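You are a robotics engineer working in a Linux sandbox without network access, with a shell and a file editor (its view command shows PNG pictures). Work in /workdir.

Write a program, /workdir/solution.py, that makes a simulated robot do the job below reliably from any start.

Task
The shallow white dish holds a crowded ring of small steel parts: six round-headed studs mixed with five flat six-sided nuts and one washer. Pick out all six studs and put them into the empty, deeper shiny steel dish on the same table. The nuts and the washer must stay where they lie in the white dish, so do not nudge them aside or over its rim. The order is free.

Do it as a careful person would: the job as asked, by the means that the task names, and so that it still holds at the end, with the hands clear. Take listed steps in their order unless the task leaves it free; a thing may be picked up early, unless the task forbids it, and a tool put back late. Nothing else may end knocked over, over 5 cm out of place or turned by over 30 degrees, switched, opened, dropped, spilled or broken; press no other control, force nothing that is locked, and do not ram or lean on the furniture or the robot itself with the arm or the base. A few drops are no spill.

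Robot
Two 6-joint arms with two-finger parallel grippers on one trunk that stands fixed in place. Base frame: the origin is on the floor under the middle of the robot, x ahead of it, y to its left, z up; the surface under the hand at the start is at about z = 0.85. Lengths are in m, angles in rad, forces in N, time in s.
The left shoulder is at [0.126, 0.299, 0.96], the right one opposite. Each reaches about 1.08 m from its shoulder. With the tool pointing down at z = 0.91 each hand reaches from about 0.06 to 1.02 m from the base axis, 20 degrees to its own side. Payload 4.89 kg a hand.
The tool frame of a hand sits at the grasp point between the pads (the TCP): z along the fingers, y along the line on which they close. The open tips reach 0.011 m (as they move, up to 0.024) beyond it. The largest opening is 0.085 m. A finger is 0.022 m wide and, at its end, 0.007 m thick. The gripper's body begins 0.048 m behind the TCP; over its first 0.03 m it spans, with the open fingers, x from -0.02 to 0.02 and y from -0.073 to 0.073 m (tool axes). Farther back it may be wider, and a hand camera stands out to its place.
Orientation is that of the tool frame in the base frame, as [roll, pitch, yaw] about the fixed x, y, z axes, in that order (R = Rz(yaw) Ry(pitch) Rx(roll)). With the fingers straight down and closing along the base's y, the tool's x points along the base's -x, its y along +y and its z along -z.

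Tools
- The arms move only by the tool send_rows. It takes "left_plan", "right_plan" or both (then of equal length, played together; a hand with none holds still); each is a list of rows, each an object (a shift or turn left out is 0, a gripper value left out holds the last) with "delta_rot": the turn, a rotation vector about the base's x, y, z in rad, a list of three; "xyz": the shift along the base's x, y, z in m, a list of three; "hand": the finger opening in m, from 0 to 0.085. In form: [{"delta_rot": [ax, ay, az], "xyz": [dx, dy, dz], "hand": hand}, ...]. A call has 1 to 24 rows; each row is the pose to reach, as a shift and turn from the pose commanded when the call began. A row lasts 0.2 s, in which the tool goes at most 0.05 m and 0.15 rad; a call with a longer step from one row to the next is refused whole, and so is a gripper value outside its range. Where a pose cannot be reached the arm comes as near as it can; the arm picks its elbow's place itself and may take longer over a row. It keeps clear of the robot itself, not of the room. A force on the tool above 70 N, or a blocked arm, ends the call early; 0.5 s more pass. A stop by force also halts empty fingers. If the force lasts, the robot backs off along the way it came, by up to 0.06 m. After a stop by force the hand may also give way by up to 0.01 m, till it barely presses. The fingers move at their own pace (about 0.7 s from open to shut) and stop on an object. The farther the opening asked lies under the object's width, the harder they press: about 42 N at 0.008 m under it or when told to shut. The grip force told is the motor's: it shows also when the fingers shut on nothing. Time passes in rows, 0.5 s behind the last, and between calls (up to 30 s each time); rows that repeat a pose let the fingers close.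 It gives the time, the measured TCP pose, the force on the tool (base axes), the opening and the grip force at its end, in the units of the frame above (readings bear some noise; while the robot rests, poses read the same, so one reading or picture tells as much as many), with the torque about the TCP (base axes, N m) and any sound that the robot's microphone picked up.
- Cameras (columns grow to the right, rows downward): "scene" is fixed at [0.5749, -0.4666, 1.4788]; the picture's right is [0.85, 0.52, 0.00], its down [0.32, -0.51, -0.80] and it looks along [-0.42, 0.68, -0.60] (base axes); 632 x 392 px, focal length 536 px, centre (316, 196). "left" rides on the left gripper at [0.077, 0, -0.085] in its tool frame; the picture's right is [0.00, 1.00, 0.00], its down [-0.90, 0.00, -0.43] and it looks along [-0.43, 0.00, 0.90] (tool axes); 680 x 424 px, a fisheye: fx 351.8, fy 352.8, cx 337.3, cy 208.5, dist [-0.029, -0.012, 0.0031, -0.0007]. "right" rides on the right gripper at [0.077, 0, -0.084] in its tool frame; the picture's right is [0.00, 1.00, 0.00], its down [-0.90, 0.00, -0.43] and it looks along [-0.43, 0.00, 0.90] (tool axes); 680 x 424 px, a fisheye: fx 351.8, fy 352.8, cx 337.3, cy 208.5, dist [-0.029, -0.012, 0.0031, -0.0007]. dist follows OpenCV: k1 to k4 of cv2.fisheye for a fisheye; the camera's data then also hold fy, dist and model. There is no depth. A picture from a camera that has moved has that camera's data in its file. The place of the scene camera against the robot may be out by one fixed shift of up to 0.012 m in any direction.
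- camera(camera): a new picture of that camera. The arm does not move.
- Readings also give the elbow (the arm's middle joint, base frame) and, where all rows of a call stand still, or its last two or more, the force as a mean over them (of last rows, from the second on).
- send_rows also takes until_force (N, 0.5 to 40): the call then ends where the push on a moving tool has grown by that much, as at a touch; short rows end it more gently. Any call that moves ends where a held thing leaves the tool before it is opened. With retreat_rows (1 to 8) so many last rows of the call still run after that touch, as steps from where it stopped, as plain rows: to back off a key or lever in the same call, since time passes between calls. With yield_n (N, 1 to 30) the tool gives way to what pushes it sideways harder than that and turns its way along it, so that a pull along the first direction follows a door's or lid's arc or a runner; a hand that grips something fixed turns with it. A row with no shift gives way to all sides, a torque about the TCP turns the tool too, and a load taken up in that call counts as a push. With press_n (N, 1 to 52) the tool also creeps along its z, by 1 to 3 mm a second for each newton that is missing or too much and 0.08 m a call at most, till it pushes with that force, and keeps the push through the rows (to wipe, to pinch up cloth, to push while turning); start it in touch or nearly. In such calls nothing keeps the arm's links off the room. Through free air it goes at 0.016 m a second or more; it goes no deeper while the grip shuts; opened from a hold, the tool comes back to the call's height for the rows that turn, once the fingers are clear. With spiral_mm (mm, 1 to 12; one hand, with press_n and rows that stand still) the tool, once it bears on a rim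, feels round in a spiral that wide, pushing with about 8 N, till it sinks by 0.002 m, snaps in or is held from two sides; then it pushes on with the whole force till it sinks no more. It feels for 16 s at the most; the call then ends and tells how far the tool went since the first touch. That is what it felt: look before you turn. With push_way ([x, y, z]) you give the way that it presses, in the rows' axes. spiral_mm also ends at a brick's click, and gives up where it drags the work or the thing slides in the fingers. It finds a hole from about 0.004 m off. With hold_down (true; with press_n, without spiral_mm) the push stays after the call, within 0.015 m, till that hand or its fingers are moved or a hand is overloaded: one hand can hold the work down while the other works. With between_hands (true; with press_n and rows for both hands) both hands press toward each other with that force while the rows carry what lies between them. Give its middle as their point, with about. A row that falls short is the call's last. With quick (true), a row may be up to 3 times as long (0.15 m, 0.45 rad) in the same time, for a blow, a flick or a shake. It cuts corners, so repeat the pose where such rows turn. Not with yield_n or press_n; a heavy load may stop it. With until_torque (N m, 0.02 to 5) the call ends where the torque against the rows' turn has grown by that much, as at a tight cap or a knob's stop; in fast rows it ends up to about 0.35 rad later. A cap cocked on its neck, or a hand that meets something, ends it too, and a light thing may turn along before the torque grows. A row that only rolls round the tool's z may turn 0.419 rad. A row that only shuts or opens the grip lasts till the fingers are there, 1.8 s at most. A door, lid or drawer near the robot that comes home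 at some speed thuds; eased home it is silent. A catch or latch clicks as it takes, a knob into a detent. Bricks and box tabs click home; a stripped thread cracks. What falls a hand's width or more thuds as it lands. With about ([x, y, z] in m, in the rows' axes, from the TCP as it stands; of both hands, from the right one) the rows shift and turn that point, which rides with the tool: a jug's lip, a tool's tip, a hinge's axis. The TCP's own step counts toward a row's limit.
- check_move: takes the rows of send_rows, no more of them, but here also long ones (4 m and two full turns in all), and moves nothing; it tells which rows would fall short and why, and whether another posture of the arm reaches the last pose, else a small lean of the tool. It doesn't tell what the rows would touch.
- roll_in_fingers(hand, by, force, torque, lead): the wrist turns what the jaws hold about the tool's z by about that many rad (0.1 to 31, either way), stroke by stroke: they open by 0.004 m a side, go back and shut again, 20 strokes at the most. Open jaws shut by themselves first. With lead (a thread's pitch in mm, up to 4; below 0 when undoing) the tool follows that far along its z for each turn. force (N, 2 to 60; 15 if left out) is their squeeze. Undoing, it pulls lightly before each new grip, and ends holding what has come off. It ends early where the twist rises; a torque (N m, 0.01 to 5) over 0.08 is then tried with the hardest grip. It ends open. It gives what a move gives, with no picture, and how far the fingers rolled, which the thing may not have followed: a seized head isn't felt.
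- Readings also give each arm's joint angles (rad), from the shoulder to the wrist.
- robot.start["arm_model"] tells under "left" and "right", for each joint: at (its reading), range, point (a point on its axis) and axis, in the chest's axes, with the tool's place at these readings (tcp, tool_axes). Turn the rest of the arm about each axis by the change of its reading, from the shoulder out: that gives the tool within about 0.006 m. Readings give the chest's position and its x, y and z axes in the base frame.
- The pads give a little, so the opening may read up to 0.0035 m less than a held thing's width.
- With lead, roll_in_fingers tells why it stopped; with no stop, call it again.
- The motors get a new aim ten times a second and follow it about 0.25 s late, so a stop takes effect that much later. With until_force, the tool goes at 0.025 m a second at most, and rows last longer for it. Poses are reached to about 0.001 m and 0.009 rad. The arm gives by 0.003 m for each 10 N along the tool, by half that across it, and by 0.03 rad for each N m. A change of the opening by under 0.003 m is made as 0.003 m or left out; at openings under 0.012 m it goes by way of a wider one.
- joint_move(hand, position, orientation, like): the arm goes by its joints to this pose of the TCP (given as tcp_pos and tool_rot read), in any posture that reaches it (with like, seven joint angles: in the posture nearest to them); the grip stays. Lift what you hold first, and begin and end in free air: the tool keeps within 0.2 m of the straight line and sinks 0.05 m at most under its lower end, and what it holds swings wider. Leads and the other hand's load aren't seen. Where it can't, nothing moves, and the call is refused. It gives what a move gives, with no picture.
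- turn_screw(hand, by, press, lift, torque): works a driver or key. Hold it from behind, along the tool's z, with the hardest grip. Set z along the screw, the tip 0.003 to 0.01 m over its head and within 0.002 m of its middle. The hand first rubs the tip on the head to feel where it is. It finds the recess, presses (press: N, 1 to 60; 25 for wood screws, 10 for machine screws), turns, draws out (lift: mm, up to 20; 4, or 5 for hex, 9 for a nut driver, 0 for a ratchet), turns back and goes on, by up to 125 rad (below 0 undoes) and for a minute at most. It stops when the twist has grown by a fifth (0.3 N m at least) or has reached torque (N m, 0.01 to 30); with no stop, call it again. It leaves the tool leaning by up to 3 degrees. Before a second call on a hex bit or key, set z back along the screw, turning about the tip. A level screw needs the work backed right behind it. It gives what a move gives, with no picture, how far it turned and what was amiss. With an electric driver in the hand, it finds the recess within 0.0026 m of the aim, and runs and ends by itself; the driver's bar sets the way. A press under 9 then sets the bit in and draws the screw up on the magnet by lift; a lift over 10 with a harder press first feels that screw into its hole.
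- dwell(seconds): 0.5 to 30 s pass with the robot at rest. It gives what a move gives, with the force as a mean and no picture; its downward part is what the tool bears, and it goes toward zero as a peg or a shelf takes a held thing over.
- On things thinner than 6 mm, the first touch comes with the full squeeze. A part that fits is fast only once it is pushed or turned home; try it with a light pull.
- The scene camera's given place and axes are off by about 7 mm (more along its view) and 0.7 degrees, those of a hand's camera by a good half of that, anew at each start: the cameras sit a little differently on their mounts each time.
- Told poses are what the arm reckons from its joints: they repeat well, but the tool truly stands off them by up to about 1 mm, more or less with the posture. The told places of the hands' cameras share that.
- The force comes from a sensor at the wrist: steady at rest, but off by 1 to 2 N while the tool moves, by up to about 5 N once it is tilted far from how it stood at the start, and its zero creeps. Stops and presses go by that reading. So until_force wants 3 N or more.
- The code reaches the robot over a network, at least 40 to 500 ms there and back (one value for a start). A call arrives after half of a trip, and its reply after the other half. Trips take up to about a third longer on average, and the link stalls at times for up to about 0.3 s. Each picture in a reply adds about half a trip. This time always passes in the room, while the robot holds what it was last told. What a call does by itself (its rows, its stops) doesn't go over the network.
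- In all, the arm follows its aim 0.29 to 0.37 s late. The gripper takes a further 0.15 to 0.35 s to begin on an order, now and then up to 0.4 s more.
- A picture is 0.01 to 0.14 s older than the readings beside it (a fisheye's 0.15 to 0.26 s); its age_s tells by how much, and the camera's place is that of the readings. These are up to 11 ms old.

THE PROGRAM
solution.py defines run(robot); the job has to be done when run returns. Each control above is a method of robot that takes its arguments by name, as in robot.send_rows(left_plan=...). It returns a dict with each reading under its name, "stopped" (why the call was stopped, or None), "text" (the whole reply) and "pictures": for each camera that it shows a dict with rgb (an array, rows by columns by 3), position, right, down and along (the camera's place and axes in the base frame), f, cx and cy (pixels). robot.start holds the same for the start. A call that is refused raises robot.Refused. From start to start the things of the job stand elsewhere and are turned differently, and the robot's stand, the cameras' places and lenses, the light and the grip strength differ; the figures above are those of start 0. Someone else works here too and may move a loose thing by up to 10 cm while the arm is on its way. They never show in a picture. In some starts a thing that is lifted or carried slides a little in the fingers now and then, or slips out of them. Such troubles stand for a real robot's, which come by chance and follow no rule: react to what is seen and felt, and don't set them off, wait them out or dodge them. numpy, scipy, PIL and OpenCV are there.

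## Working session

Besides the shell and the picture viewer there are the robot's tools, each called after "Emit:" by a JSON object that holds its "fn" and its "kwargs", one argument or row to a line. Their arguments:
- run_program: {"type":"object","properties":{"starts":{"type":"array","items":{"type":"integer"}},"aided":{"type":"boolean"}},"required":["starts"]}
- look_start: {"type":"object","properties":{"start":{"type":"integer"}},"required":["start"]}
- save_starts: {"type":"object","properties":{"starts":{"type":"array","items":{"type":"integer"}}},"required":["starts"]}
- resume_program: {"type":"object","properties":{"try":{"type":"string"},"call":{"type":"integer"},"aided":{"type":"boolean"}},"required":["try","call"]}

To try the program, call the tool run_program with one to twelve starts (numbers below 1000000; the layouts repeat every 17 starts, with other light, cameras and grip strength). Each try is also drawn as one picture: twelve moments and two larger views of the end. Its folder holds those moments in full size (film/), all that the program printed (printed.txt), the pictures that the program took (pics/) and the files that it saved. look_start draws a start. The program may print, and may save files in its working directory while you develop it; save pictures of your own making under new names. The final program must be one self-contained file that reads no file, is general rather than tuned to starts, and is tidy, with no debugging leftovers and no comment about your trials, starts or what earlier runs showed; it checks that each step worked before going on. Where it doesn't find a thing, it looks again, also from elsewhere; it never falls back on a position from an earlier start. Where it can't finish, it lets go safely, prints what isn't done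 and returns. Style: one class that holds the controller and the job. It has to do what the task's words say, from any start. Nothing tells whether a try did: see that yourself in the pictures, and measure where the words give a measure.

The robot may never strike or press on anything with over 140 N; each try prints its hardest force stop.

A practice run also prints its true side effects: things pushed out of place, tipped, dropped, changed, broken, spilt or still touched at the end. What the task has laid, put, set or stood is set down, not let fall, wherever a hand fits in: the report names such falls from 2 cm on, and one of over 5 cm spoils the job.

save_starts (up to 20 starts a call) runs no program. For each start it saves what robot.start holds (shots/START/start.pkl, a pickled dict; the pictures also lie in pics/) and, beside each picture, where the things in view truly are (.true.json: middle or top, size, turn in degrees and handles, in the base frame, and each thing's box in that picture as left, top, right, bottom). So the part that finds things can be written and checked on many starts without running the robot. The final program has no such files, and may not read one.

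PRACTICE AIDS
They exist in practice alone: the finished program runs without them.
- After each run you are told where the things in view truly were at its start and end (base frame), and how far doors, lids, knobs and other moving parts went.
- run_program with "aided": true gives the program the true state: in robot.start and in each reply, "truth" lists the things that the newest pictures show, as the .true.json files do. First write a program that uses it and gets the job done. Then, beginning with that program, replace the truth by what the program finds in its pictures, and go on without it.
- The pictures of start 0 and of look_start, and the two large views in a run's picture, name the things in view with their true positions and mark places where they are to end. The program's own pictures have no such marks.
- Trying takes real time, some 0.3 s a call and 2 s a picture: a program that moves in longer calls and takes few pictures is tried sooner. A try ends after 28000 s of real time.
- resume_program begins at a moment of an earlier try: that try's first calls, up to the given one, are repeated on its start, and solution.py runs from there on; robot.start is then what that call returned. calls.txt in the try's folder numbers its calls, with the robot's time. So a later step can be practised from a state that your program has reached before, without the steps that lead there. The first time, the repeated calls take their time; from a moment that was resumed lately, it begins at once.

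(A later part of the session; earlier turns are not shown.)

Emit:
{"fn": "run_program", "kwargs": {
  "starts": [200,201,202,203,204,205,206,207,208],
  "aided": false
}}

```text
start 200: the program ran to its end; ended at 509 s after 175 calls; force stops 0; side effects: none; picture: runs/012_start200/film.png
truly, at the start (base frame, m): steel stud middle [0.38, 0.183, 0.864], turned -90.0 degrees; stud dish middle [0.294, -0.227, 0.871], turned -167.0 degrees; steel stud middle [0.43, 0.212, 0.864], turned -90.0 degrees; steel stud middle [0.43, 0.27, 0.864], turned -90.0 degrees; spare stud middle [0.38, 0.299, 0.864], turned -90.0 degrees; spare stud middle [0.33, 0.27, 0.864], turned -90.0 degrees; spare stud middle [0.33, 0.212, 0.864], turned -90.0 degrees; nut middle [0.409, 0.191, 0.858], turned -90.0 degrees; nut middle [0.438, 0.241, 0.858], turned -90.0 degrees; nut middle [0.409, 0.291, 0.858], turned -90.0 degrees; nut middle [0.351, 0.291, 0.858], turned -90.0 degrees; nut middle [0.322, 0.241, 0.858], turned -90.0 degrees; washer middle [0.351, 0.191, 0.855], turned -90.0 degrees; round part middle [0.516, 0.691, 0.884], turned -160.0 degrees; round part middle [0.349, 0.691, 0.884], turned -150.0 degrees; second chain link middle [0.774, -0.035, 0.933], turned to -1.7 degrees (shut -4.0, open 46.0)
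truly, at the end (base frame, m): steel stud middle [0.288, -0.256, 0.874], turned -72.0 degrees; stud dish middle [0.294, -0.227, 0.871], turned -167.0 degrees; steel stud middle [0.262, -0.236, 0.874], turned -104.0 degrees; steel stud middle [0.276, -0.219, 0.874], turned -31.0 degrees; spare stud middle [0.304, -0.211, 0.874], turned -90.0 degrees; spare stud middle [0.316, -0.249, 0.874], turned -100.0 degrees; spare stud middle [0.33, -0.227, 0.874], turned -32.0 degrees; nut middle [0.409, 0.191, 0.858], turned -90.0 degrees; nut middle [0.438, 0.241, 0.858], turned -90.0 degrees; nut middle [0.409, 0.291, 0.858], turned -90.0 degrees; nut middle [0.351, 0.291, 0.858], turned -90.0 degrees; nut middle [0.322, 0.241, 0.858], turned -90.0 degrees; washer middle [0.351, 0.191, 0.855], turned -90.0 degrees; weighing dish middle [0.38, 0.241, 0.861], turned -90.0 degrees; bezel ring middle [0.772, 0.262, 0.961], turned -90.0 degrees
truly, parts that move: second chain link turns from -4 (shut) to 46 (open) degrees: -1.7 at the start, -1.7 to -1.7 on the way, -1.7 at the end; eleventh chain link turns from -4 (shut) to 46 (open) degrees: -0 at the start, -0 to -0 on the way, -0 at the end; tenth chain link turns from -4 (shut) to 46 (open) degrees: 0 at the start, 0 to 0 on the way, 0 at the end; third chain link turns from -4 (shut) to 46 (open) degrees: 44.4 at the start, 44.4 to 44.4 on the way, 44.4 at the end; fourth chain link turns from -4 (shut) to 46 (open) degrees: 45.6 at the start, 45.6 to 45.6 on the way, 45.6 at the end
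All 6 studs are in the steel dish.

start 201: the program ran to its end; ended at 488 s after 179 calls; force stops 0; side effects: none; picture: runs/012_start201/film.png
truly, at the start (base frame, m): steel stud middle [0.428, 0.042, 0.864], turned -90.0 degrees; stud dish middle [0.339, -0.126, 0.871], turned 98.0 degrees; steel stud middle [0.478, 0.071, 0.864], turned -90.0 degrees; steel stud middle [0.478, 0.129, 0.864], turned -90.0 degrees; spare stud middle [0.428, 0.158, 0.864], turned -90.0 degrees; spare stud middle [0.378, 0.129, 0.864], turned -90.0 degrees; spare stud middle [0.378, 0.071, 0.864], turned -90.0 degrees; nut middle [0.457, 0.05, 0.858], turned -90.0 degrees; nut middle [0.486, 0.1, 0.858], turned -90.0 degrees; nut middle [0.457, 0.15, 0.858], turned -90.0 degrees; nut middle [0.399, 0.15, 0.858], turned -90.0 degrees; nut middle [0.37, 0.1, 0.858], turned -90.0 degrees; washer middle [0.399, 0.05, 0.855], turned -90.0 degrees; bezel ring middle [0.772, 0.262, 0.961], turned -90.0 degrees; first chain link middle [0.774, -0.065, 0.933], turned to 1.5 degrees (shut -4.0, open 46.0); second chain link middle [0.774, -0.035, 0.933], turned to -1.7 degrees (shut -4.0, open 46.0)
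truly, at the end (base frame, m): steel stud middle [0.36, -0.105, 0.874], turned -135.0 degrees; stud dish middle [0.339, -0.126, 0.871], turned 99.0 degrees; steel stud middle [0.308, -0.126, 0.87], turned -82.0 degrees; steel stud middle [0.333, -0.116, 0.874], turned -30.0 degrees; spare stud middle [0.332, -0.153, 0.874], turned -90.0 degrees; spare stud middle [0.361, -0.147, 0.874], turned -104.0 degrees; spare stud middle [0.376, -0.125, 0.874], turned -35.0 degrees; nut middle [0.457, 0.05, 0.858], turned -90.0 degrees; nut middle [0.486, 0.1, 0.858], turned -90.0 degrees; nut middle [0.457, 0.15, 0.858], turned -90.0 degrees; nut middle [0.399, 0.15, 0.858], turned -90.0 degrees; nut middle [0.37, 0.1, 0.858], turned -90.0 degrees; washer middle [0.399, 0.05, 0.855], turned -90.0 degrees; weighing dish middle [0.428, 0.1, 0.861], turned -90.0 degrees; third chain link middle [0.774, -0.009, 0.923], turned to 44.4 degrees (shut -4.0, open 46.0); bezel ring middle [0.772, 0.262, 0.961], turned -90.0 degrees
truly, parts that move: first chain link turns from -4 (shut) to 46 (open) degrees: 1.5 at the start, 1.5 to 1.5 on the way, 1.5 at the end; second chain link turns from -4 (shut) to 46 (open) degrees: -1.7 at the start, -1.7 to -1.7 on the way, -1.7 at the end; third chain link turns from -4 (shut) to 46 (open) degrees: 44.4 at the start, 44.4 to 44.4 on the way, 44.4 at the end; fourth chain link turns from -4 (shut) to 46 (open) degrees: 45.6 at the start, 45.6 to 45.6 on the way, 45.6 at the end; fifth chain link turns from -4 (shut) to 46 (open) degrees: 45.6 at the start, 45.6 to 45.6 on the way, 45.6 at the end; ninth chain link turns from -4 (shut) to 46 (open) degrees: 0 at the start, 0 to 0 on the way, 0 at the end; tenth chain link turns from -4 (shut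) to 46 (open) degrees: 0 at the start, 0 to 0 on the way, 0 at the end; eighth chain link turns from -4 (shut) to 46 (open) degrees: 0 at the start, 0 to 0 on the way, 0 at the end
All 6 studs are in the steel dish.

start 202: the program ran to its end; ended at 459 s after 170 calls; force stops 0; side effects: none; picture: runs/012_start202/film.png
truly, at the start (base frame, m): steel stud middle [0.43, -0.047, 0.864], turned -90.0 degrees; stud dish middle [0.481, -0.266, 0.871], turned 131.0 degrees; steel stud middle [0.48, -0.018, 0.864], turned -90.0 degrees; steel stud middle [0.48, 0.04, 0.864], turned -90.0 degrees; spare stud middle [0.43, 0.069, 0.864], turned -90.0 degrees; spare stud middle [0.38, 0.04, 0.864], turned -90.0 degrees; spare stud middle [0.38, -0.018, 0.864], turned -90.0 degrees; nut middle [0.459, -0.039, 0.858], turned -90.0 degrees; nut middle [0.488, 0.011, 0.858], turned -90.0 degrees; nut middle [0.459, 0.061, 0.858], turned -90.0 degrees; nut middle [0.401, 0.061, 0.858], turned -90.0 degrees; nut middle [0.372, 0.011, 0.858], turned -90.0 degrees; washer middle [0.401, -0.039, 0.855], turned -90.0 degrees; swing clamp middle [0.952, -0.244, 1.079], turned to 0.0 degrees (shut 0.0, open 90.0); last chain link middle [0.824, -0.195, 0.861], turned to -0.0 degrees (shut -4.0, open 46.0); left stake button middle [0.664, -0.69, 0.915], slid to -0.0 (shut 0.0, open 0.004)
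truly, at the end (base frame, m): steel stud middle [0.463, -0.287, 0.874], turned -117.0 degrees; stud dish middle [0.481, -0.266, 0.871], turned 131.0 degrees; steel stud middle [0.501, -0.235, 0.874], turned -104.0 degrees; steel stud middle [0.462, -0.249, 0.874], turned -31.0 degrees; spare stud middle [0.49, -0.257, 0.874], turned -90.0 degrees; spare stud middle [0.516, -0.266, 0.874], turned -150.0 degrees; spare stud middle [0.489, -0.293, 0.874], turned -36.0 degrees; nut middle [0.459, -0.039, 0.858], turned -90.0 degrees; nut middle [0.488, 0.011, 0.858], turned -90.0 degrees; nut middle [0.459, 0.061, 0.858], turned -90.0 degrees; nut middle [0.401, 0.061, 0.858], turned -90.0 degrees; nut middle [0.372, 0.011, 0.858], turned -90.0 degrees; washer middle [0.401, -0.039, 0.855], turned -90.0 degrees; weighing dish middle [0.43, 0.011, 0.861], turned -90.0 degrees; second chain link middle [0.824, 0.015, 0.933], turned to -1.7 degrees (shut -4.0, open 46.0); first chain link middle [0.824, -0.015, 0.933], turned to 1.5 degrees (shut -4.0, open 46.0)
truly, parts that move: swing clamp turns from 0 (shut) to 90 (open) degrees: 0 at the start, 0 to 0 on the way, 0 at the end; last chain link turns from -4 (shut) to 46 (open) degrees: -0 at the start, -0 to -0 on the way, -0 at the end; left stake button slides from 0 (shut) to 4 (open) mm: -0 at the start, -0 to -0 on the way, -0 at the end; second chain link turns from -4 (shut) to 46 (open) degrees: -1.7 at the start, -1.7 to -1.7 on the way, -1.7 at the end; first chain link turns from -4 (shut) to 46 (open) degrees: 1.5 at the start, 1.5 to 1.5 on the way, 1.5 at the end; third chain link turns from -4 (shut) to 46 (open) degrees: 44.4 at the start, 44.4 to 44.4 on the way, 44.4 at the end; left cupboard door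 turns from 0 (shut) to 110 (open) degrees: 0 at the start, 0 to 0 on the way, 0 at the end; fifth chain link turns from -4 (shut) to 46 (open) degrees: 45.6 at the start, 45.6 to 45.6 on the way, 45.6 at the end
All 6 studs are in the steel dish.

start 203: the program ran to its end; ended at 520 s after 175 calls; force stops 0; side effects: none; picture: runs/012_start203/film.png
truly, at the start (base frame, m): steel stud middle [0.43, -0.096, 0.864], turned -90.0 degrees; stud dish middle [0.454, -0.494, 0.871], turned 64.0 degrees; steel stud middle [0.48, -0.067, 0.864], turned -90.0 degrees; steel stud middle [0.48, -0.009, 0.864], turned -90.0 degrees; spare stud middle [0.43, 0.02, 0.864], turned -90.0 degrees; spare stud middle [0.38, -0.009, 0.864], turned -90.0 degrees; spare stud middle [0.38, -0.067, 0.864], turned -90.0 degrees; nut middle [0.459, -0.088, 0.858], turned -90.0 degrees; nut middle [0.488, -0.038, 0.858], turned -90.0 degrees; nut middle [0.459, 0.012, 0.858], turned -90.0 degrees; nut middle [0.401, 0.012, 0.858], turned -90.0 degrees; nut middle [0.372, -0.038, 0.858], turned -90.0 degrees; washer middle [0.401, -0.088, 0.855], turned -90.0 degrees; weighing dish middle [0.43, -0.038, 0.861], turned -90.0 degrees; bezel ring middle [0.822, 0.262, 0.961], turned -90.0 degrees; third chain link middle [0.824, -0.009, 0.923], turned to 44.4 degrees (shut -4.0, open 46.0)
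truly, at the end (base frame, m): steel stud middle [0.437, -0.516, 0.874], turned -89.0 degrees; stud dish middle [0.454, -0.494, 0.871], turned 64.0 degrees; steel stud middle [0.435, -0.479, 0.874], turned -148.0 degrees; steel stud middle [0.467, -0.463, 0.874], turned 58.0 degrees; spare stud middle [0.489, -0.495, 0.874], turned -90.0 degrees; spare stud middle [0.463, -0.522, 0.874], turned -149.0 degrees; spare stud middle [0.463, -0.486, 0.874], turned -39.0 degrees; nut middle [0.459, -0.088, 0.858], turned -90.0 degrees; nut middle [0.488, -0.038, 0.858], turned -90.0 degrees; nut middle [0.459, 0.012, 0.858], turned -90.0 degrees; nut middle [0.401, 0.012, 0.858], turned -90.0 degrees; nut middle [0.372, -0.038, 0.858], turned -90.0 degrees; washer middle [0.401, -0.088, 0.855], turned -90.0 degrees; weighing dish middle [0.43, -0.038, 0.861], turned -90.0 degrees; second chain link middle [0.824, -0.035, 0.933], turned to -1.7 degrees (shut -4.0, open 46.0); first chain link middle [0.824, -0.065, 0.933], turned to 1.5 degrees (shut -4.0, open 46.0)
truly, parts that move: third chain link turns from -4 (shut) to 46 (open) degrees: 44.4 at the start, 44.4 to 44.4 on the way, 44.4 at the end; gauge button slides from 0 (shut) to 4 (open) mm: -0 at the start, -0 to -0 on the way, -0 at the end; left stake button slides from 0 (shut) to 4 (open) mm: -0 at the start, -0 to -0 on the way, -0 at the end; second chain link turns from -4 (shut) to 46 (open) degrees: -1.7 at the start, -1.7 to -1.7 on the way, -1.7 at the end; first chain link turns from -4 (shut) to 46 (open) degrees: 1.5 at the start, 1.5 to 1.5 on the way, 1.5 at the end; fourth chain link turns from -4 (shut) to 46 (open) degrees: 45.6 at the start, 45.6 to 45.6 on the way, 45.6 at the end; fifth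 chain link turns from -4 (shut) to 46 (open) degrees: 45.6 at the start, 45.6 to 45.6 on the way, 45.6 at the end; last chain link turns from -4 (shut) to 46 (open) degrees: -0 at the start, -0 to -0 on the way, -0 at the end
All 6 studs are in the steel dish.

start 204: the program ran to its end; ended at 473 s after 172 calls; force stops 0; side effects: none; picture: runs/012_start204/film.png
truly, at the start (base frame, m): steel stud middle [0.33, 0.29, 0.864], turned -90.0 degrees; stud dish middle [0.337, 0.028, 0.871], turned -81.0 degrees; steel stud middle [0.38, 0.319, 0.864], turned -90.0 degrees; steel stud middle [0.38, 0.377, 0.864], turned -90.0 degrees; spare stud middle [0.33, 0.406, 0.864], turned -90.0 degrees; spare stud middle [0.28, 0.377, 0.864], turned -90.0 degrees; spare stud middle [0.28, 0.319, 0.864], turned -90.0 degrees; nut middle [0.359, 0.298, 0.858], turned -90.0 degrees; nut middle [0.388, 0.348, 0.858], turned -90.0 degrees; nut middle [0.359, 0.398, 0.858], turned -90.0 degrees; nut middle [0.301, 0.398, 0.858], turned -90.0 degrees; nut middle [0.272, 0.348, 0.858], turned -90.0 degrees; washer middle [0.301, 0.298, 0.855], turned -90.0 degrees; weighing dish middle [0.33, 0.348, 0.861], turned -90.0 degrees; second chain link middle [0.724, 0.015, 0.933], turned to -1.7 degrees (shut -4.0, open 46.0); third chain link middle [0.724, 0.041, 0.923], turned to 44.4 degrees (shut -4.0, open 46.0)
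truly, at the end (base frame, m): steel stud middle [0.323, 0.004, 0.874], turned -85.0 degrees; stud dish middle [0.337, 0.028, 0.871], turned -81.0 degrees; steel stud middle [0.32, 0.041, 0.874], turned -149.0 degrees; steel stud middle [0.347, 0.063, 0.874], turned 59.0 degrees; spare stud middle [0.349, 0.004, 0.874], turned -90.0 degrees; spare stud middle [0.348, 0.042, 0.874], turned -149.0 degrees; spare stud middle [0.374, 0.028, 0.874], turned -35.0 degrees; nut middle [0.359, 0.298, 0.858], turned -90.0 degrees; nut middle [0.388, 0.348, 0.858], turned -90.0 degrees; nut middle [0.359, 0.398, 0.858], turned -90.0 degrees; nut middle [0.301, 0.398, 0.858], turned -90.0 degrees; nut middle [0.272, 0.348, 0.858], turned -90.0 degrees; washer middle [0.301, 0.298, 0.855], turned -90.0 degrees; weighing dish middle [0.33, 0.348, 0.861], turned -90.0 degrees; bezel ring middle [0.722, 0.312, 0.961], turned -90.0 degrees
truly, parts that move: second chain link turns from -4 (shut) to 46 (open) degrees: -1.7 at the start, -1.7 to -1.7 on the way, -1.7 at the end; third chain link turns from -4 (shut) to 46 (open) degrees: 44.4 at the start, 44.4 to 44.4 on the way, 44.4 at the end; left stake button slides from 0 (shut) to 4 (open) mm: -0 at the start, -0 to -0 on the way, -0 at the end; fifth chain link turns from -4 (shut) to 46 (open) degrees: 45.6 at the start, 45.6 to 45.6 on the way, 45.6 at the end; fourth chain link turns from -4 (shut) to 46 (open) degrees: 45.6 at the start, 45.6 to 45.6 on the way, 45.6 at the end; first chain link turns from -4 (shut) to 46 (open) degrees: 1.5 at the start, 1.5 to 1.5 on the way, 1.5 at the end; sixth chain link turns from -4 (shut) to 46 (open) degrees: 44.5 at the start, 44.5 to 44.5 on the way, 44.5 at the end; seventh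 chain link turns from -4 (shut) to 46 (open) degrees: -0 at the start, -0 to -0 on the way, -0 at the end
All 6 studs are in the steel dish.

start 205: the program ran to its end; ended at 488 s after 173 calls; force stops 0; side effects: none; picture: runs/012_start205/film.png
truly, at the start (base frame, m): steel stud middle [0.463, 0.042, 0.864], turned -90.0 degrees; stud dish middle [0.445, -0.266, 0.871], turned 8.0 degrees; steel stud middle [0.513, 0.071, 0.864], turned -90.0 degrees; steel stud middle [0.513, 0.129, 0.864], turned -90.0 degrees; spare stud middle [0.463, 0.158, 0.864], turned -90.0 degrees; spare stud middle [0.413, 0.129, 0.864], turned -90.0 degrees; spare stud middle [0.413, 0.071, 0.864], turned -90.0 degrees; nut middle [0.492, 0.05, 0.858], turned -90.0 degrees; nut middle [0.521, 0.1, 0.858], turned -90.0 degrees; nut middle [0.492, 0.15, 0.858], turned -90.0 degrees; nut middle [0.434, 0.15, 0.858], turned -90.0 degrees; nut middle [0.405, 0.1, 0.858], turned -90.0 degrees; washer middle [0.434, 0.05, 0.855], turned -90.0 degrees; first chain link middle [0.774, -0.065, 0.933], turned to 1.5 degrees (shut -4.0, open 46.0); second chain link middle [0.774, -0.035, 0.933], turned to -1.7 degrees (shut -4.0, open 46.0); third chain link middle [0.774, -0.009, 0.923], turned to 44.4 degrees (shut -4.0, open 46.0)
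truly, at the end (base frame, m): steel stud middle [0.455, -0.251, 0.874], turned -90.0 degrees; stud dish middle [0.445, -0.266, 0.871], turned 8.0 degrees; steel stud middle [0.427, -0.256, 0.874], turned -149.0 degrees; steel stud middle [0.413, -0.271, 0.874], turned 14.0 degrees; spare stud middle [0.439, -0.293, 0.874], turned -90.0 degrees; spare stud middle [0.465, -0.286, 0.874], turned -101.0 degrees; spare stud middle [0.481, -0.265, 0.874], turned -36.0 degrees; nut middle [0.492, 0.05, 0.858], turned -90.0 degrees; nut middle [0.521, 0.1, 0.858], turned -90.0 degrees; nut middle [0.492, 0.15, 0.858], turned -90.0 degrees; nut middle [0.434, 0.15, 0.858], turned -90.0 degrees; nut middle [0.405, 0.1, 0.858], turned -90.0 degrees; washer middle [0.434, 0.05, 0.855], turned -90.0 degrees; weighing dish middle [0.463, 0.1, 0.861], turned -90.0 degrees; third chain link middle [0.774, -0.009, 0.923], turned to 44.4 degrees (shut -4.0, open 46.0); second chain link middle [0.774, -0.035, 0.933], turned to -1.7 degrees (shut -4.0, open 46.0)
truly, parts that move: first chain link turns from -4 (shut) to 46 (open) degrees: 1.5 at the start, 1.5 to 1.5 on the way, 1.5 at the end; second chain link turns from -4 (shut) to 46 (open) degrees: -1.7 at the start, -1.7 to -1.7 on the way, -1.7 at the end; third chain link turns from -4 (shut) to 46 (open) degrees: 44.4 at the start, 44.4 to 44.4 on the way, 44.4 at the end; fourth chain link turns from -4 (shut) to 46 (open) degrees: 45.6 at the start, 45.6 to 45.6 on the way, 45.6 at the end; fifth chain link turns from -4 (shut) to 46 (open) degrees: 45.6 at the start, 45.6 to 45.6 on the way, 45.6 at the end; last chain link turns from -4 (shut) to 46 (open) degrees: -0 at the start, -0 to -0 on the way, -0 at the end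; twelfth chain link turns from -4 (shut) to 46 (open) degrees: -0 at the start, -0 to -0 on the way, -0 at the end; eleventh chain link turns from -4 (shut) to 46 (open) degrees: -0 at the start, -0 to -0 on the way, -0 at the end
All 6 studs are in the steel dish.

start 206: the program ran to its end; ended at 573 s after 197 calls; force stops 0; side effects: none; picture: runs/012_start206/film.png
truly, at the start (base frame, m): steel stud middle [0.416, -0.008, 0.864], turned -90.0 degrees; stud dish middle [0.447, -0.496, 0.871], turned -121.0 degrees; steel stud middle [0.466, 0.021, 0.864], turned -90.0 degrees; steel stud middle [0.466, 0.079, 0.864], turned -90.0 degrees; spare stud middle [0.416, 0.108, 0.864], turned -90.0 degrees; spare stud middle [0.366, 0.079, 0.864], turned -90.0 degrees; spare stud middle [0.366, 0.021, 0.864], turned -90.0 degrees; nut middle [0.445, 0.0, 0.858], turned -90.0 degrees; nut middle [0.474, 0.05, 0.858], turned -90.0 degrees; nut middle [0.445, 0.1, 0.858], turned -90.0 degrees; nut middle [0.387, 0.1, 0.858], turned -90.0 degrees; nut middle [0.358, 0.05, 0.858], turned -90.0 degrees; washer middle [0.387, 0.0, 0.855], turned -90.0 degrees; bezel ring middle [0.772, 0.212, 0.961], turned -90.0 degrees; weighing dish middle [0.416, 0.05, 0.861], turned -90.0 degrees; first chain link middle [0.774, -0.115, 0.933], turned to 1.5 degrees (shut -4.0, open 46.0)
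truly, at the end (base frame, m): steel stud middle [0.469, -0.475, 0.874], turned -135.0 degrees; stud dish middle [0.447, -0.496, 0.871], turned -121.0 degrees; steel stud middle [0.441, -0.487, 0.874], turned -149.0 degrees; steel stud middle [0.414, -0.502, 0.874], turned -31.0 degrees; spare stud middle [0.469, -0.518, 0.874], turned -45.0 degrees; spare stud middle [0.443, -0.524, 0.874], turned -135.0 degrees; spare stud middle [0.484, -0.496, 0.874], turned -35.0 degrees; nut middle [0.445, 0.0, 0.858], turned -90.0 degrees; nut middle [0.474, 0.05, 0.858], turned -90.0 degrees; nut middle [0.445, 0.1, 0.858], turned -90.0 degrees; nut middle [0.387, 0.1, 0.858], turned -90.0 degrees; nut middle [0.358, 0.05, 0.858], turned -90.0 degrees; washer middle [0.387, 0.0, 0.855], turned -90.0 degrees; weighing dish middle [0.416, 0.05, 0.861], turned -90.0 degrees; third chain link middle [0.774, -0.059, 0.923], turned to 44.4 degrees (shut -4.0, open 46.0); bezel ring middle [0.772, 0.212, 0.961], turned -90.0 degrees
truly, parts that move: first chain link turns from -4 (shut) to 46 (open) degrees: 1.5 at the start, 1.5 to 1.5 on the way, 1.5 at the end; second chain link turns from -4 (shut) to 46 (open) degrees: -1.7 at the start, -1.7 to -1.7 on the way, -1.7 at the end; twelfth chain link turns from -4 (shut) to 46 (open) degrees: -0 at the start, -0 to -0 on the way, -0 at the end; third chain link turns from -4 (shut) to 46 (open) degrees: 44.4 at the start, 44.4 to 44.4 on the way, 44.4 at the end; fourth chain link turns from -4 (shut) to 46 (open) degrees: 45.6 at the start, 45.6 to 45.6 on the way, 45.6 at the end; fifth chain link turns from -4 (shut) to 46 (open) degrees: 45.6 at the start, 45.6 to 45.6 on the way, 45.6 at the end; eleventh chain link turns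 from -4 (shut) to 46 (open) degrees: -0 at the start, -0 to -0 on the way, -0 at the end; last chain link turns from -4 (shut) to 46 (open) degrees: -0 at the start, -0 to -0 on the way, -0 at the end
All 6 studs are in the steel dish.

start 207: the program ran to its end; ended at 515 s after 174 calls; force stops 0; side effects: none; picture: runs/012_start207/film.png
truly, at the start (base frame, m): steel stud middle [0.38, -0.142, 0.864], turned -90.0 degrees; stud dish middle [0.37, -0.454, 0.871], turned -6.0 degrees; steel stud middle [0.43, -0.113, 0.864], turned -90.0 degrees; steel stud middle [0.43, -0.055, 0.864], turned -90.0 degrees; spare stud middle [0.38, -0.026, 0.864], turned -90.0 degrees; spare stud middle [0.33, -0.055, 0.864], turned -90.0 degrees; spare stud middle [0.33, -0.113, 0.864], turned -90.0 degrees; nut middle [0.409, -0.134, 0.858], turned -90.0 degrees; nut middle [0.438, -0.084, 0.858], turned -90.0 degrees; nut middle [0.409, -0.034, 0.858], turned -90.0 degrees; nut middle [0.351, -0.034, 0.858], turned -90.0 degrees; nut middle [0.322, -0.084, 0.858], turned -90.0 degrees; washer middle [0.351, -0.134, 0.855], turned -90.0 degrees; weighing dish middle [0.38, -0.084, 0.861], turned -90.0 degrees; gauge button middle [0.54, -0.755, 0.915], slid to -0.0 (shut 0.0, open 0.004); left stake button middle [0.614, -0.74, 0.915], slid to -0.0 (shut 0.0, open 0.004)
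truly, at the end (base frame, m): steel stud middle [0.337, -0.461, 0.874], turned -90.0 degrees; stud dish middle [0.37, -0.454, 0.871], turned -6.0 degrees; steel stud middle [0.364, -0.445, 0.874], turned -149.0 degrees; steel stud middle [0.349, -0.424, 0.874], turned -76.0 degrees; spare stud middle [0.392, -0.433, 0.874], turned -155.0 degrees; spare stud middle [0.406, -0.454, 0.874], turned -150.0 degrees; spare stud middle [0.379, -0.481, 0.874], turned -38.0 degrees; nut middle [0.409, -0.134, 0.858], turned -90.0 degrees; nut middle [0.438, -0.084, 0.858], turned -90.0 degrees; nut middle [0.409, -0.034, 0.858], turned -90.0 degrees; nut middle [0.351, -0.034, 0.858], turned -90.0 degrees; nut middle [0.322, -0.084, 0.858], turned -90.0 degrees; washer middle [0.351, -0.134, 0.855], turned -90.0 degrees; weighing dish middle [0.38, -0.084, 0.861], turned -90.0 degrees; first chain link middle [0.774, -0.065, 0.933], turned to 1.5 degrees (shut -4.0, open 46.0); second chain link middle [0.774, -0.035, 0.933], turned to -1.7 degrees (shut -4.0, open 46.0)
truly, parts that move: gauge button slides from 0 (shut) to 4 (open) mm: -0 at the start, -0 to -0 on the way, -0 at the end; left stake button slides from 0 (shut) to 4 (open) mm: -0 at the start, -0 to -0 on the way, -0 at the end; read button slides from 0 (shut) to 4 (open) mm: -0 at the start, -0 to -0 on the way, -0 at the end; first chain link turns from -4 (shut) to 46 (open) degrees: 1.5 at the start, 1.5 to 1.5 on the way, 1.5 at the end; second chain link turns from -4 (shut) to 46 (open) degrees: -1.7 at the start, -1.7 to -1.7 on the way, -1.7 at the end; left cupboard door turns from 0 (shut) to 110 (open) degrees: 0 at the start, 0 to 0 on the way, 0 at the end; seventh chain link turns from -4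 (shut) to 46 (open) degrees: -0 at the start, -0 to -0 on the way, -0 at the end; last chain link turns from -4 (shut) to 46 (open) degrees: -0 at the start, -0 to -0 on the way, -0 at the end
All 6 studs are in the steel dish.

start 208: the program ran to its end; ended at 493 s after 179 calls; force stops 0; side effects: none; picture: runs/012_start208/film.png
truly, at the start (base frame, m): steel stud middle [0.38, 0.189, 0.864], turned -90.0 degrees; stud dish middle [0.342, 0.04, 0.871], turned -73.0 degrees; steel stud middle [0.43, 0.218, 0.864], turned -90.0 degrees; steel stud middle [0.43, 0.276, 0.864], turned -90.0 degrees; spare stud middle [0.38, 0.305, 0.864], turned -90.0 degrees; spare stud middle [0.33, 0.276, 0.864], turned -90.0 degrees; spare stud middle [0.33, 0.218, 0.864], turned -90.0 degrees; nut middle [0.409, 0.197, 0.858], turned -90.0 degrees; nut middle [0.438, 0.247, 0.858], turned -90.0 degrees; nut middle [0.409, 0.297, 0.858], turned -90.0 degrees; nut middle [0.351, 0.297, 0.858], turned -90.0 degrees; nut middle [0.322, 0.247, 0.858], turned -90.0 degrees; washer middle [0.351, 0.197, 0.855], turned -90.0 degrees; weighing dish middle [0.38, 0.247, 0.861], turned -90.0 degrees; round part middle [0.349, 0.691, 0.884], turned -150.0 degrees; round part middle [0.516, 0.691, 0.884], turned -160.0 degrees
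truly, at the end (base frame, m): steel stud middle [0.352, 0.058, 0.874], turned -85.0 degrees; stud dish middle [0.342, 0.04, 0.871], turned -73.0 degrees; steel stud middle [0.324, 0.052, 0.874], turned -149.0 degrees; steel stud middle [0.337, 0.014, 0.874], turned -35.0 degrees; spare stud middle [0.379, 0.04, 0.874], turned -90.0 degrees; spare stud middle [0.362, 0.019, 0.874], turned -104.0 degrees; spare stud middle [0.307, 0.035, 0.87], turned -53.0 degrees; nut middle [0.409, 0.197, 0.858], turned -90.0 degrees; nut middle [0.438, 0.247, 0.858], turned -90.0 degrees; nut middle [0.409, 0.297, 0.858], turned -90.0 degrees; nut middle [0.351, 0.297, 0.858], turned -90.0 degrees; nut middle [0.322, 0.247, 0.858], turned -90.0 degrees; washer middle [0.351, 0.197, 0.855], turned -90.0 degrees; weighing dish middle [0.38, 0.247, 0.861], turned -90.0 degrees; bezel ring middle [0.772, 0.262, 0.961], turned -90.0 degrees
truly, parts that move: gauge button slides from 0 (shut) to 4 (open) mm: -0 at the start, -0 to -0 on the way, -0 at the end; top machine drawer slides from 0 (shut) to 400 (open) mm: 0 at the start, 0 to 0 on the way, 0 at the end; fourth chain link turns from -4 (shut) to 46 (open) degrees: 45.6 at the start, 45.6 to 45.6 on the way, 45.6 at the end; third chain link turns from -4 (shut) to 46 (open) degrees: 44.4 at the start, 44.4 to 44.4 on the way, 44.4 at the end; fifth chain link turns from -4 (shut) to 46 (open) degrees: 45.6 at the start, 45.6 to 45.6 on the way, 45.6 at the end; second chain link turns from -4 (shut) to 46 (open) degrees: -1.7 at the start, -1.7 to -1.7 on the way, -1.7 at the end
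All 6 studs are in the steel dish.
```

View /workdir/runs/012_start208/film.png

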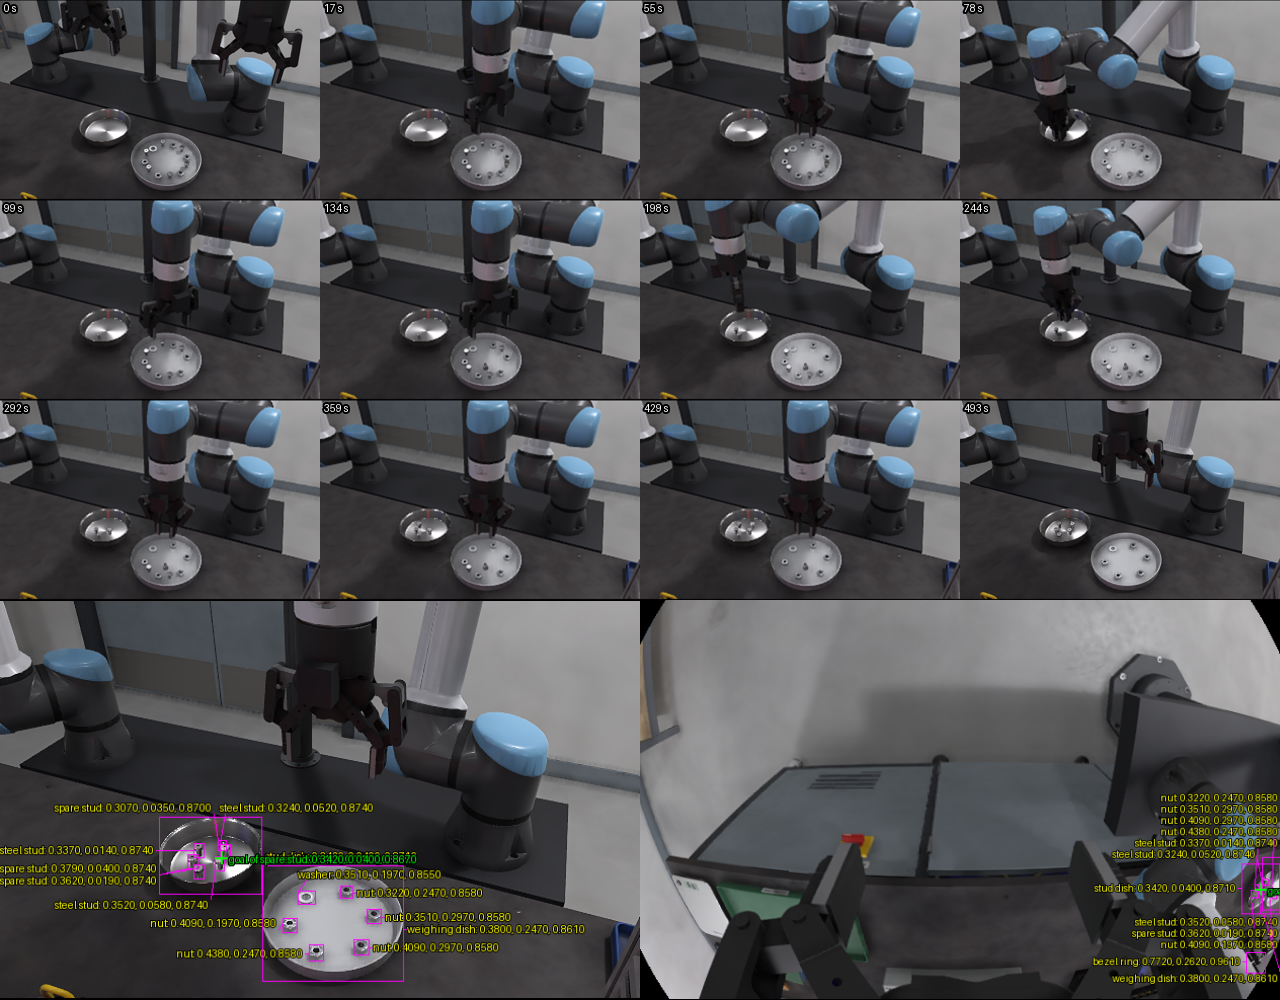

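```bash
cd /workdir && ls runs/012_start208 runs/012_start208/film && ls runs/012_start208/pics | tail -8 && cat runs/012_start208/printed.txt && cut -c1-200 runs/012_start208/calls.txt | sed -n 1,200p | awk 'NR>20' | cut -c1-140 | head -170
```

```text
runs/012_start208:
calls.txt
film
film.png
pics
printed.txt
solution.py

runs/012_start208/film:
00_0s.png
01_17s.png
02_55s.png
03_78s.png
04_99s.png
05_134s.png
06_198s.png
07_244s.png
08_292s.png
09_359s.png
10_429s.png
11_493s.png
204_left.json
204_left.png
206_left.json
206_left.png
209_left.json
209_left.png
211_left.json
211_left.png
All 6 studs are in the steel dish.
21 56.5 s camera
22 62.1 s send_rows
23 63.9 s send_rows
24 65.8 s send_rows
25 70.6 s send_rows
26 70.7 s camera
27 72.7 s send_rows
28 77.7 s send_rows
29 79.1 s send_rows
30 80.7 s send_rows
31 82.6 s send_rows
32 85.2 s send_rows
33 85.3 s camera
34 89.1 s send_rows
35 89.2 s camera
36 91.8 s send_rows
37 91.9 s camera
38 98.9 s send_rows
39 99.0 s camera
40 102.8 s send_rows
41 102.9 s camera
42 105.5 s send_rows
43 105.6 s camera
44 125.3 s send_rows
45 127.9 s send_rows
46 128.0 s camera
47 130.0 s send_rows
48 133.8 s send_rows
49 133.9 s camera
50 137.7 s send_rows
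51 137.8 s camera
52 140.4 s send_rows
53 140.5 s camera
54 164.1 s send_rows
55 166.9 s send_rows
56 166.9 s camera
57 172.6 s send_rows
58 174.1 s send_rows
59 176.1 s send_rows
60 180.5 s send_rows
61 180.6 s camera
62 183.1 s send_rows
63 188.2 s send_rows
64 189.5 s send_rows
65 191.1 s send_rows
66 192.8 s send_rows
67 194.4 s send_rows
68 194.5 s camera
69 198.3 s send_rows
70 198.4 s camera
71 201.0 s send_rows
72 201.1 s camera
73 208.3 s send_rows
74 208.4 s camera
75 212.2 s send_rows
76 212.3 s camera
77 214.9 s send_rows
78 215.0 s camera
79 230.2 s send_rows
80 231.8 s send_rows
81 231.9 s camera
82 237.5 s send_rows
83 238.9 s send_rows
84 240.8 s send_rows
85 244.2 s send_rows
86 244.3 s camera
87 246.0 s send_rows
88 251.1 s send_rows
89 252.4 s send_rows
90 254.0 s send_rows
91 255.7 s send_rows
92 258.3 s send_rows
93 258.4 s camera
94 262.2 s send_rows
95 262.3 s camera
96 264.9 s send_rows
97 265.0 s camera
98 270.4 s send_rows
99 270.5 s camera
100 274.3 s send_rows
101 274.4 s camera
102 277.0 s send_rows
103 277.1 s camera
104 291.9 s send_rows
105 294.4 s send_rows
106 294.5 s camera
107 300.1 s send_rows
108 301.7 s send_rows
109 303.6 s send_rows
110 308.2 s send_rows
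111 308.3 s camera
112 310.0 s send_rows
113 315.2 s send_rows
114 316.5 s send_rows
115 318.1 s send_rows
116 319.8 s send_rows
117 322.4 s send_rows
118 322.5 s camera
119 326.3 s send_rows
120 326.4 s camera
121 329.0 s send_rows
122 329.1 s camera
123 336.1 s send_rows
124 336.2 s camera
125 340.0 s send_rows
126 340.1 s camera
127 342.7 s send_rows
128 342.8 s camera
129 359.5 s send_rows
130 362.2 s send_rows
131 362.3 s camera
132 367.9 s send_rows
133 369.3 s send_rows
134 371.2 s send_rows
135 375.4 s send_rows
136 375.5 s camera
137 377.2 s send_rows
138 382.3 s send_rows
139 383.6 s send_rows
140 385.2 s send_rows
141 386.9 s send_rows
142 389.5 s send_rows
143 389.6 s camera
144 393.4 s send_rows
145 393.5 s camera
146 396.1 s send_rows
147 396.2 s camera
148 402.8 s send_rows
149 402.9 s camera
150 406.7 s send_rows
151 406.8 s camera
152 409.4 s send_rows
153 409.5 s camera
154 429.1 s send_rows
155 430.8 s send_rows
156 430.9 s camera
157 436.6 s send_rows
158 438.1 s send_rows
159 440.0 s send_rows
160 444.2 s send_rows
161 444.3 s camera
162 446.8 s send_rows
163 451.9 s send_rows
164 453.2 s send_rows
165 454.8 s send_rows
166 456.8 s send_rows
167 458.3 s send_rows
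168 458.5 s camera
169 462.3 s send_rows
170 462.4 s camera
171 465.0 s send_rows
172 465.1 s camera
173 471.9 s send_rows
174 471.9 s camera
175 475.8 s send_rows
176 475.8 s camera
177 478.4 s send_rows
178 478.5 s camera
179 493.2 s send_rows
```

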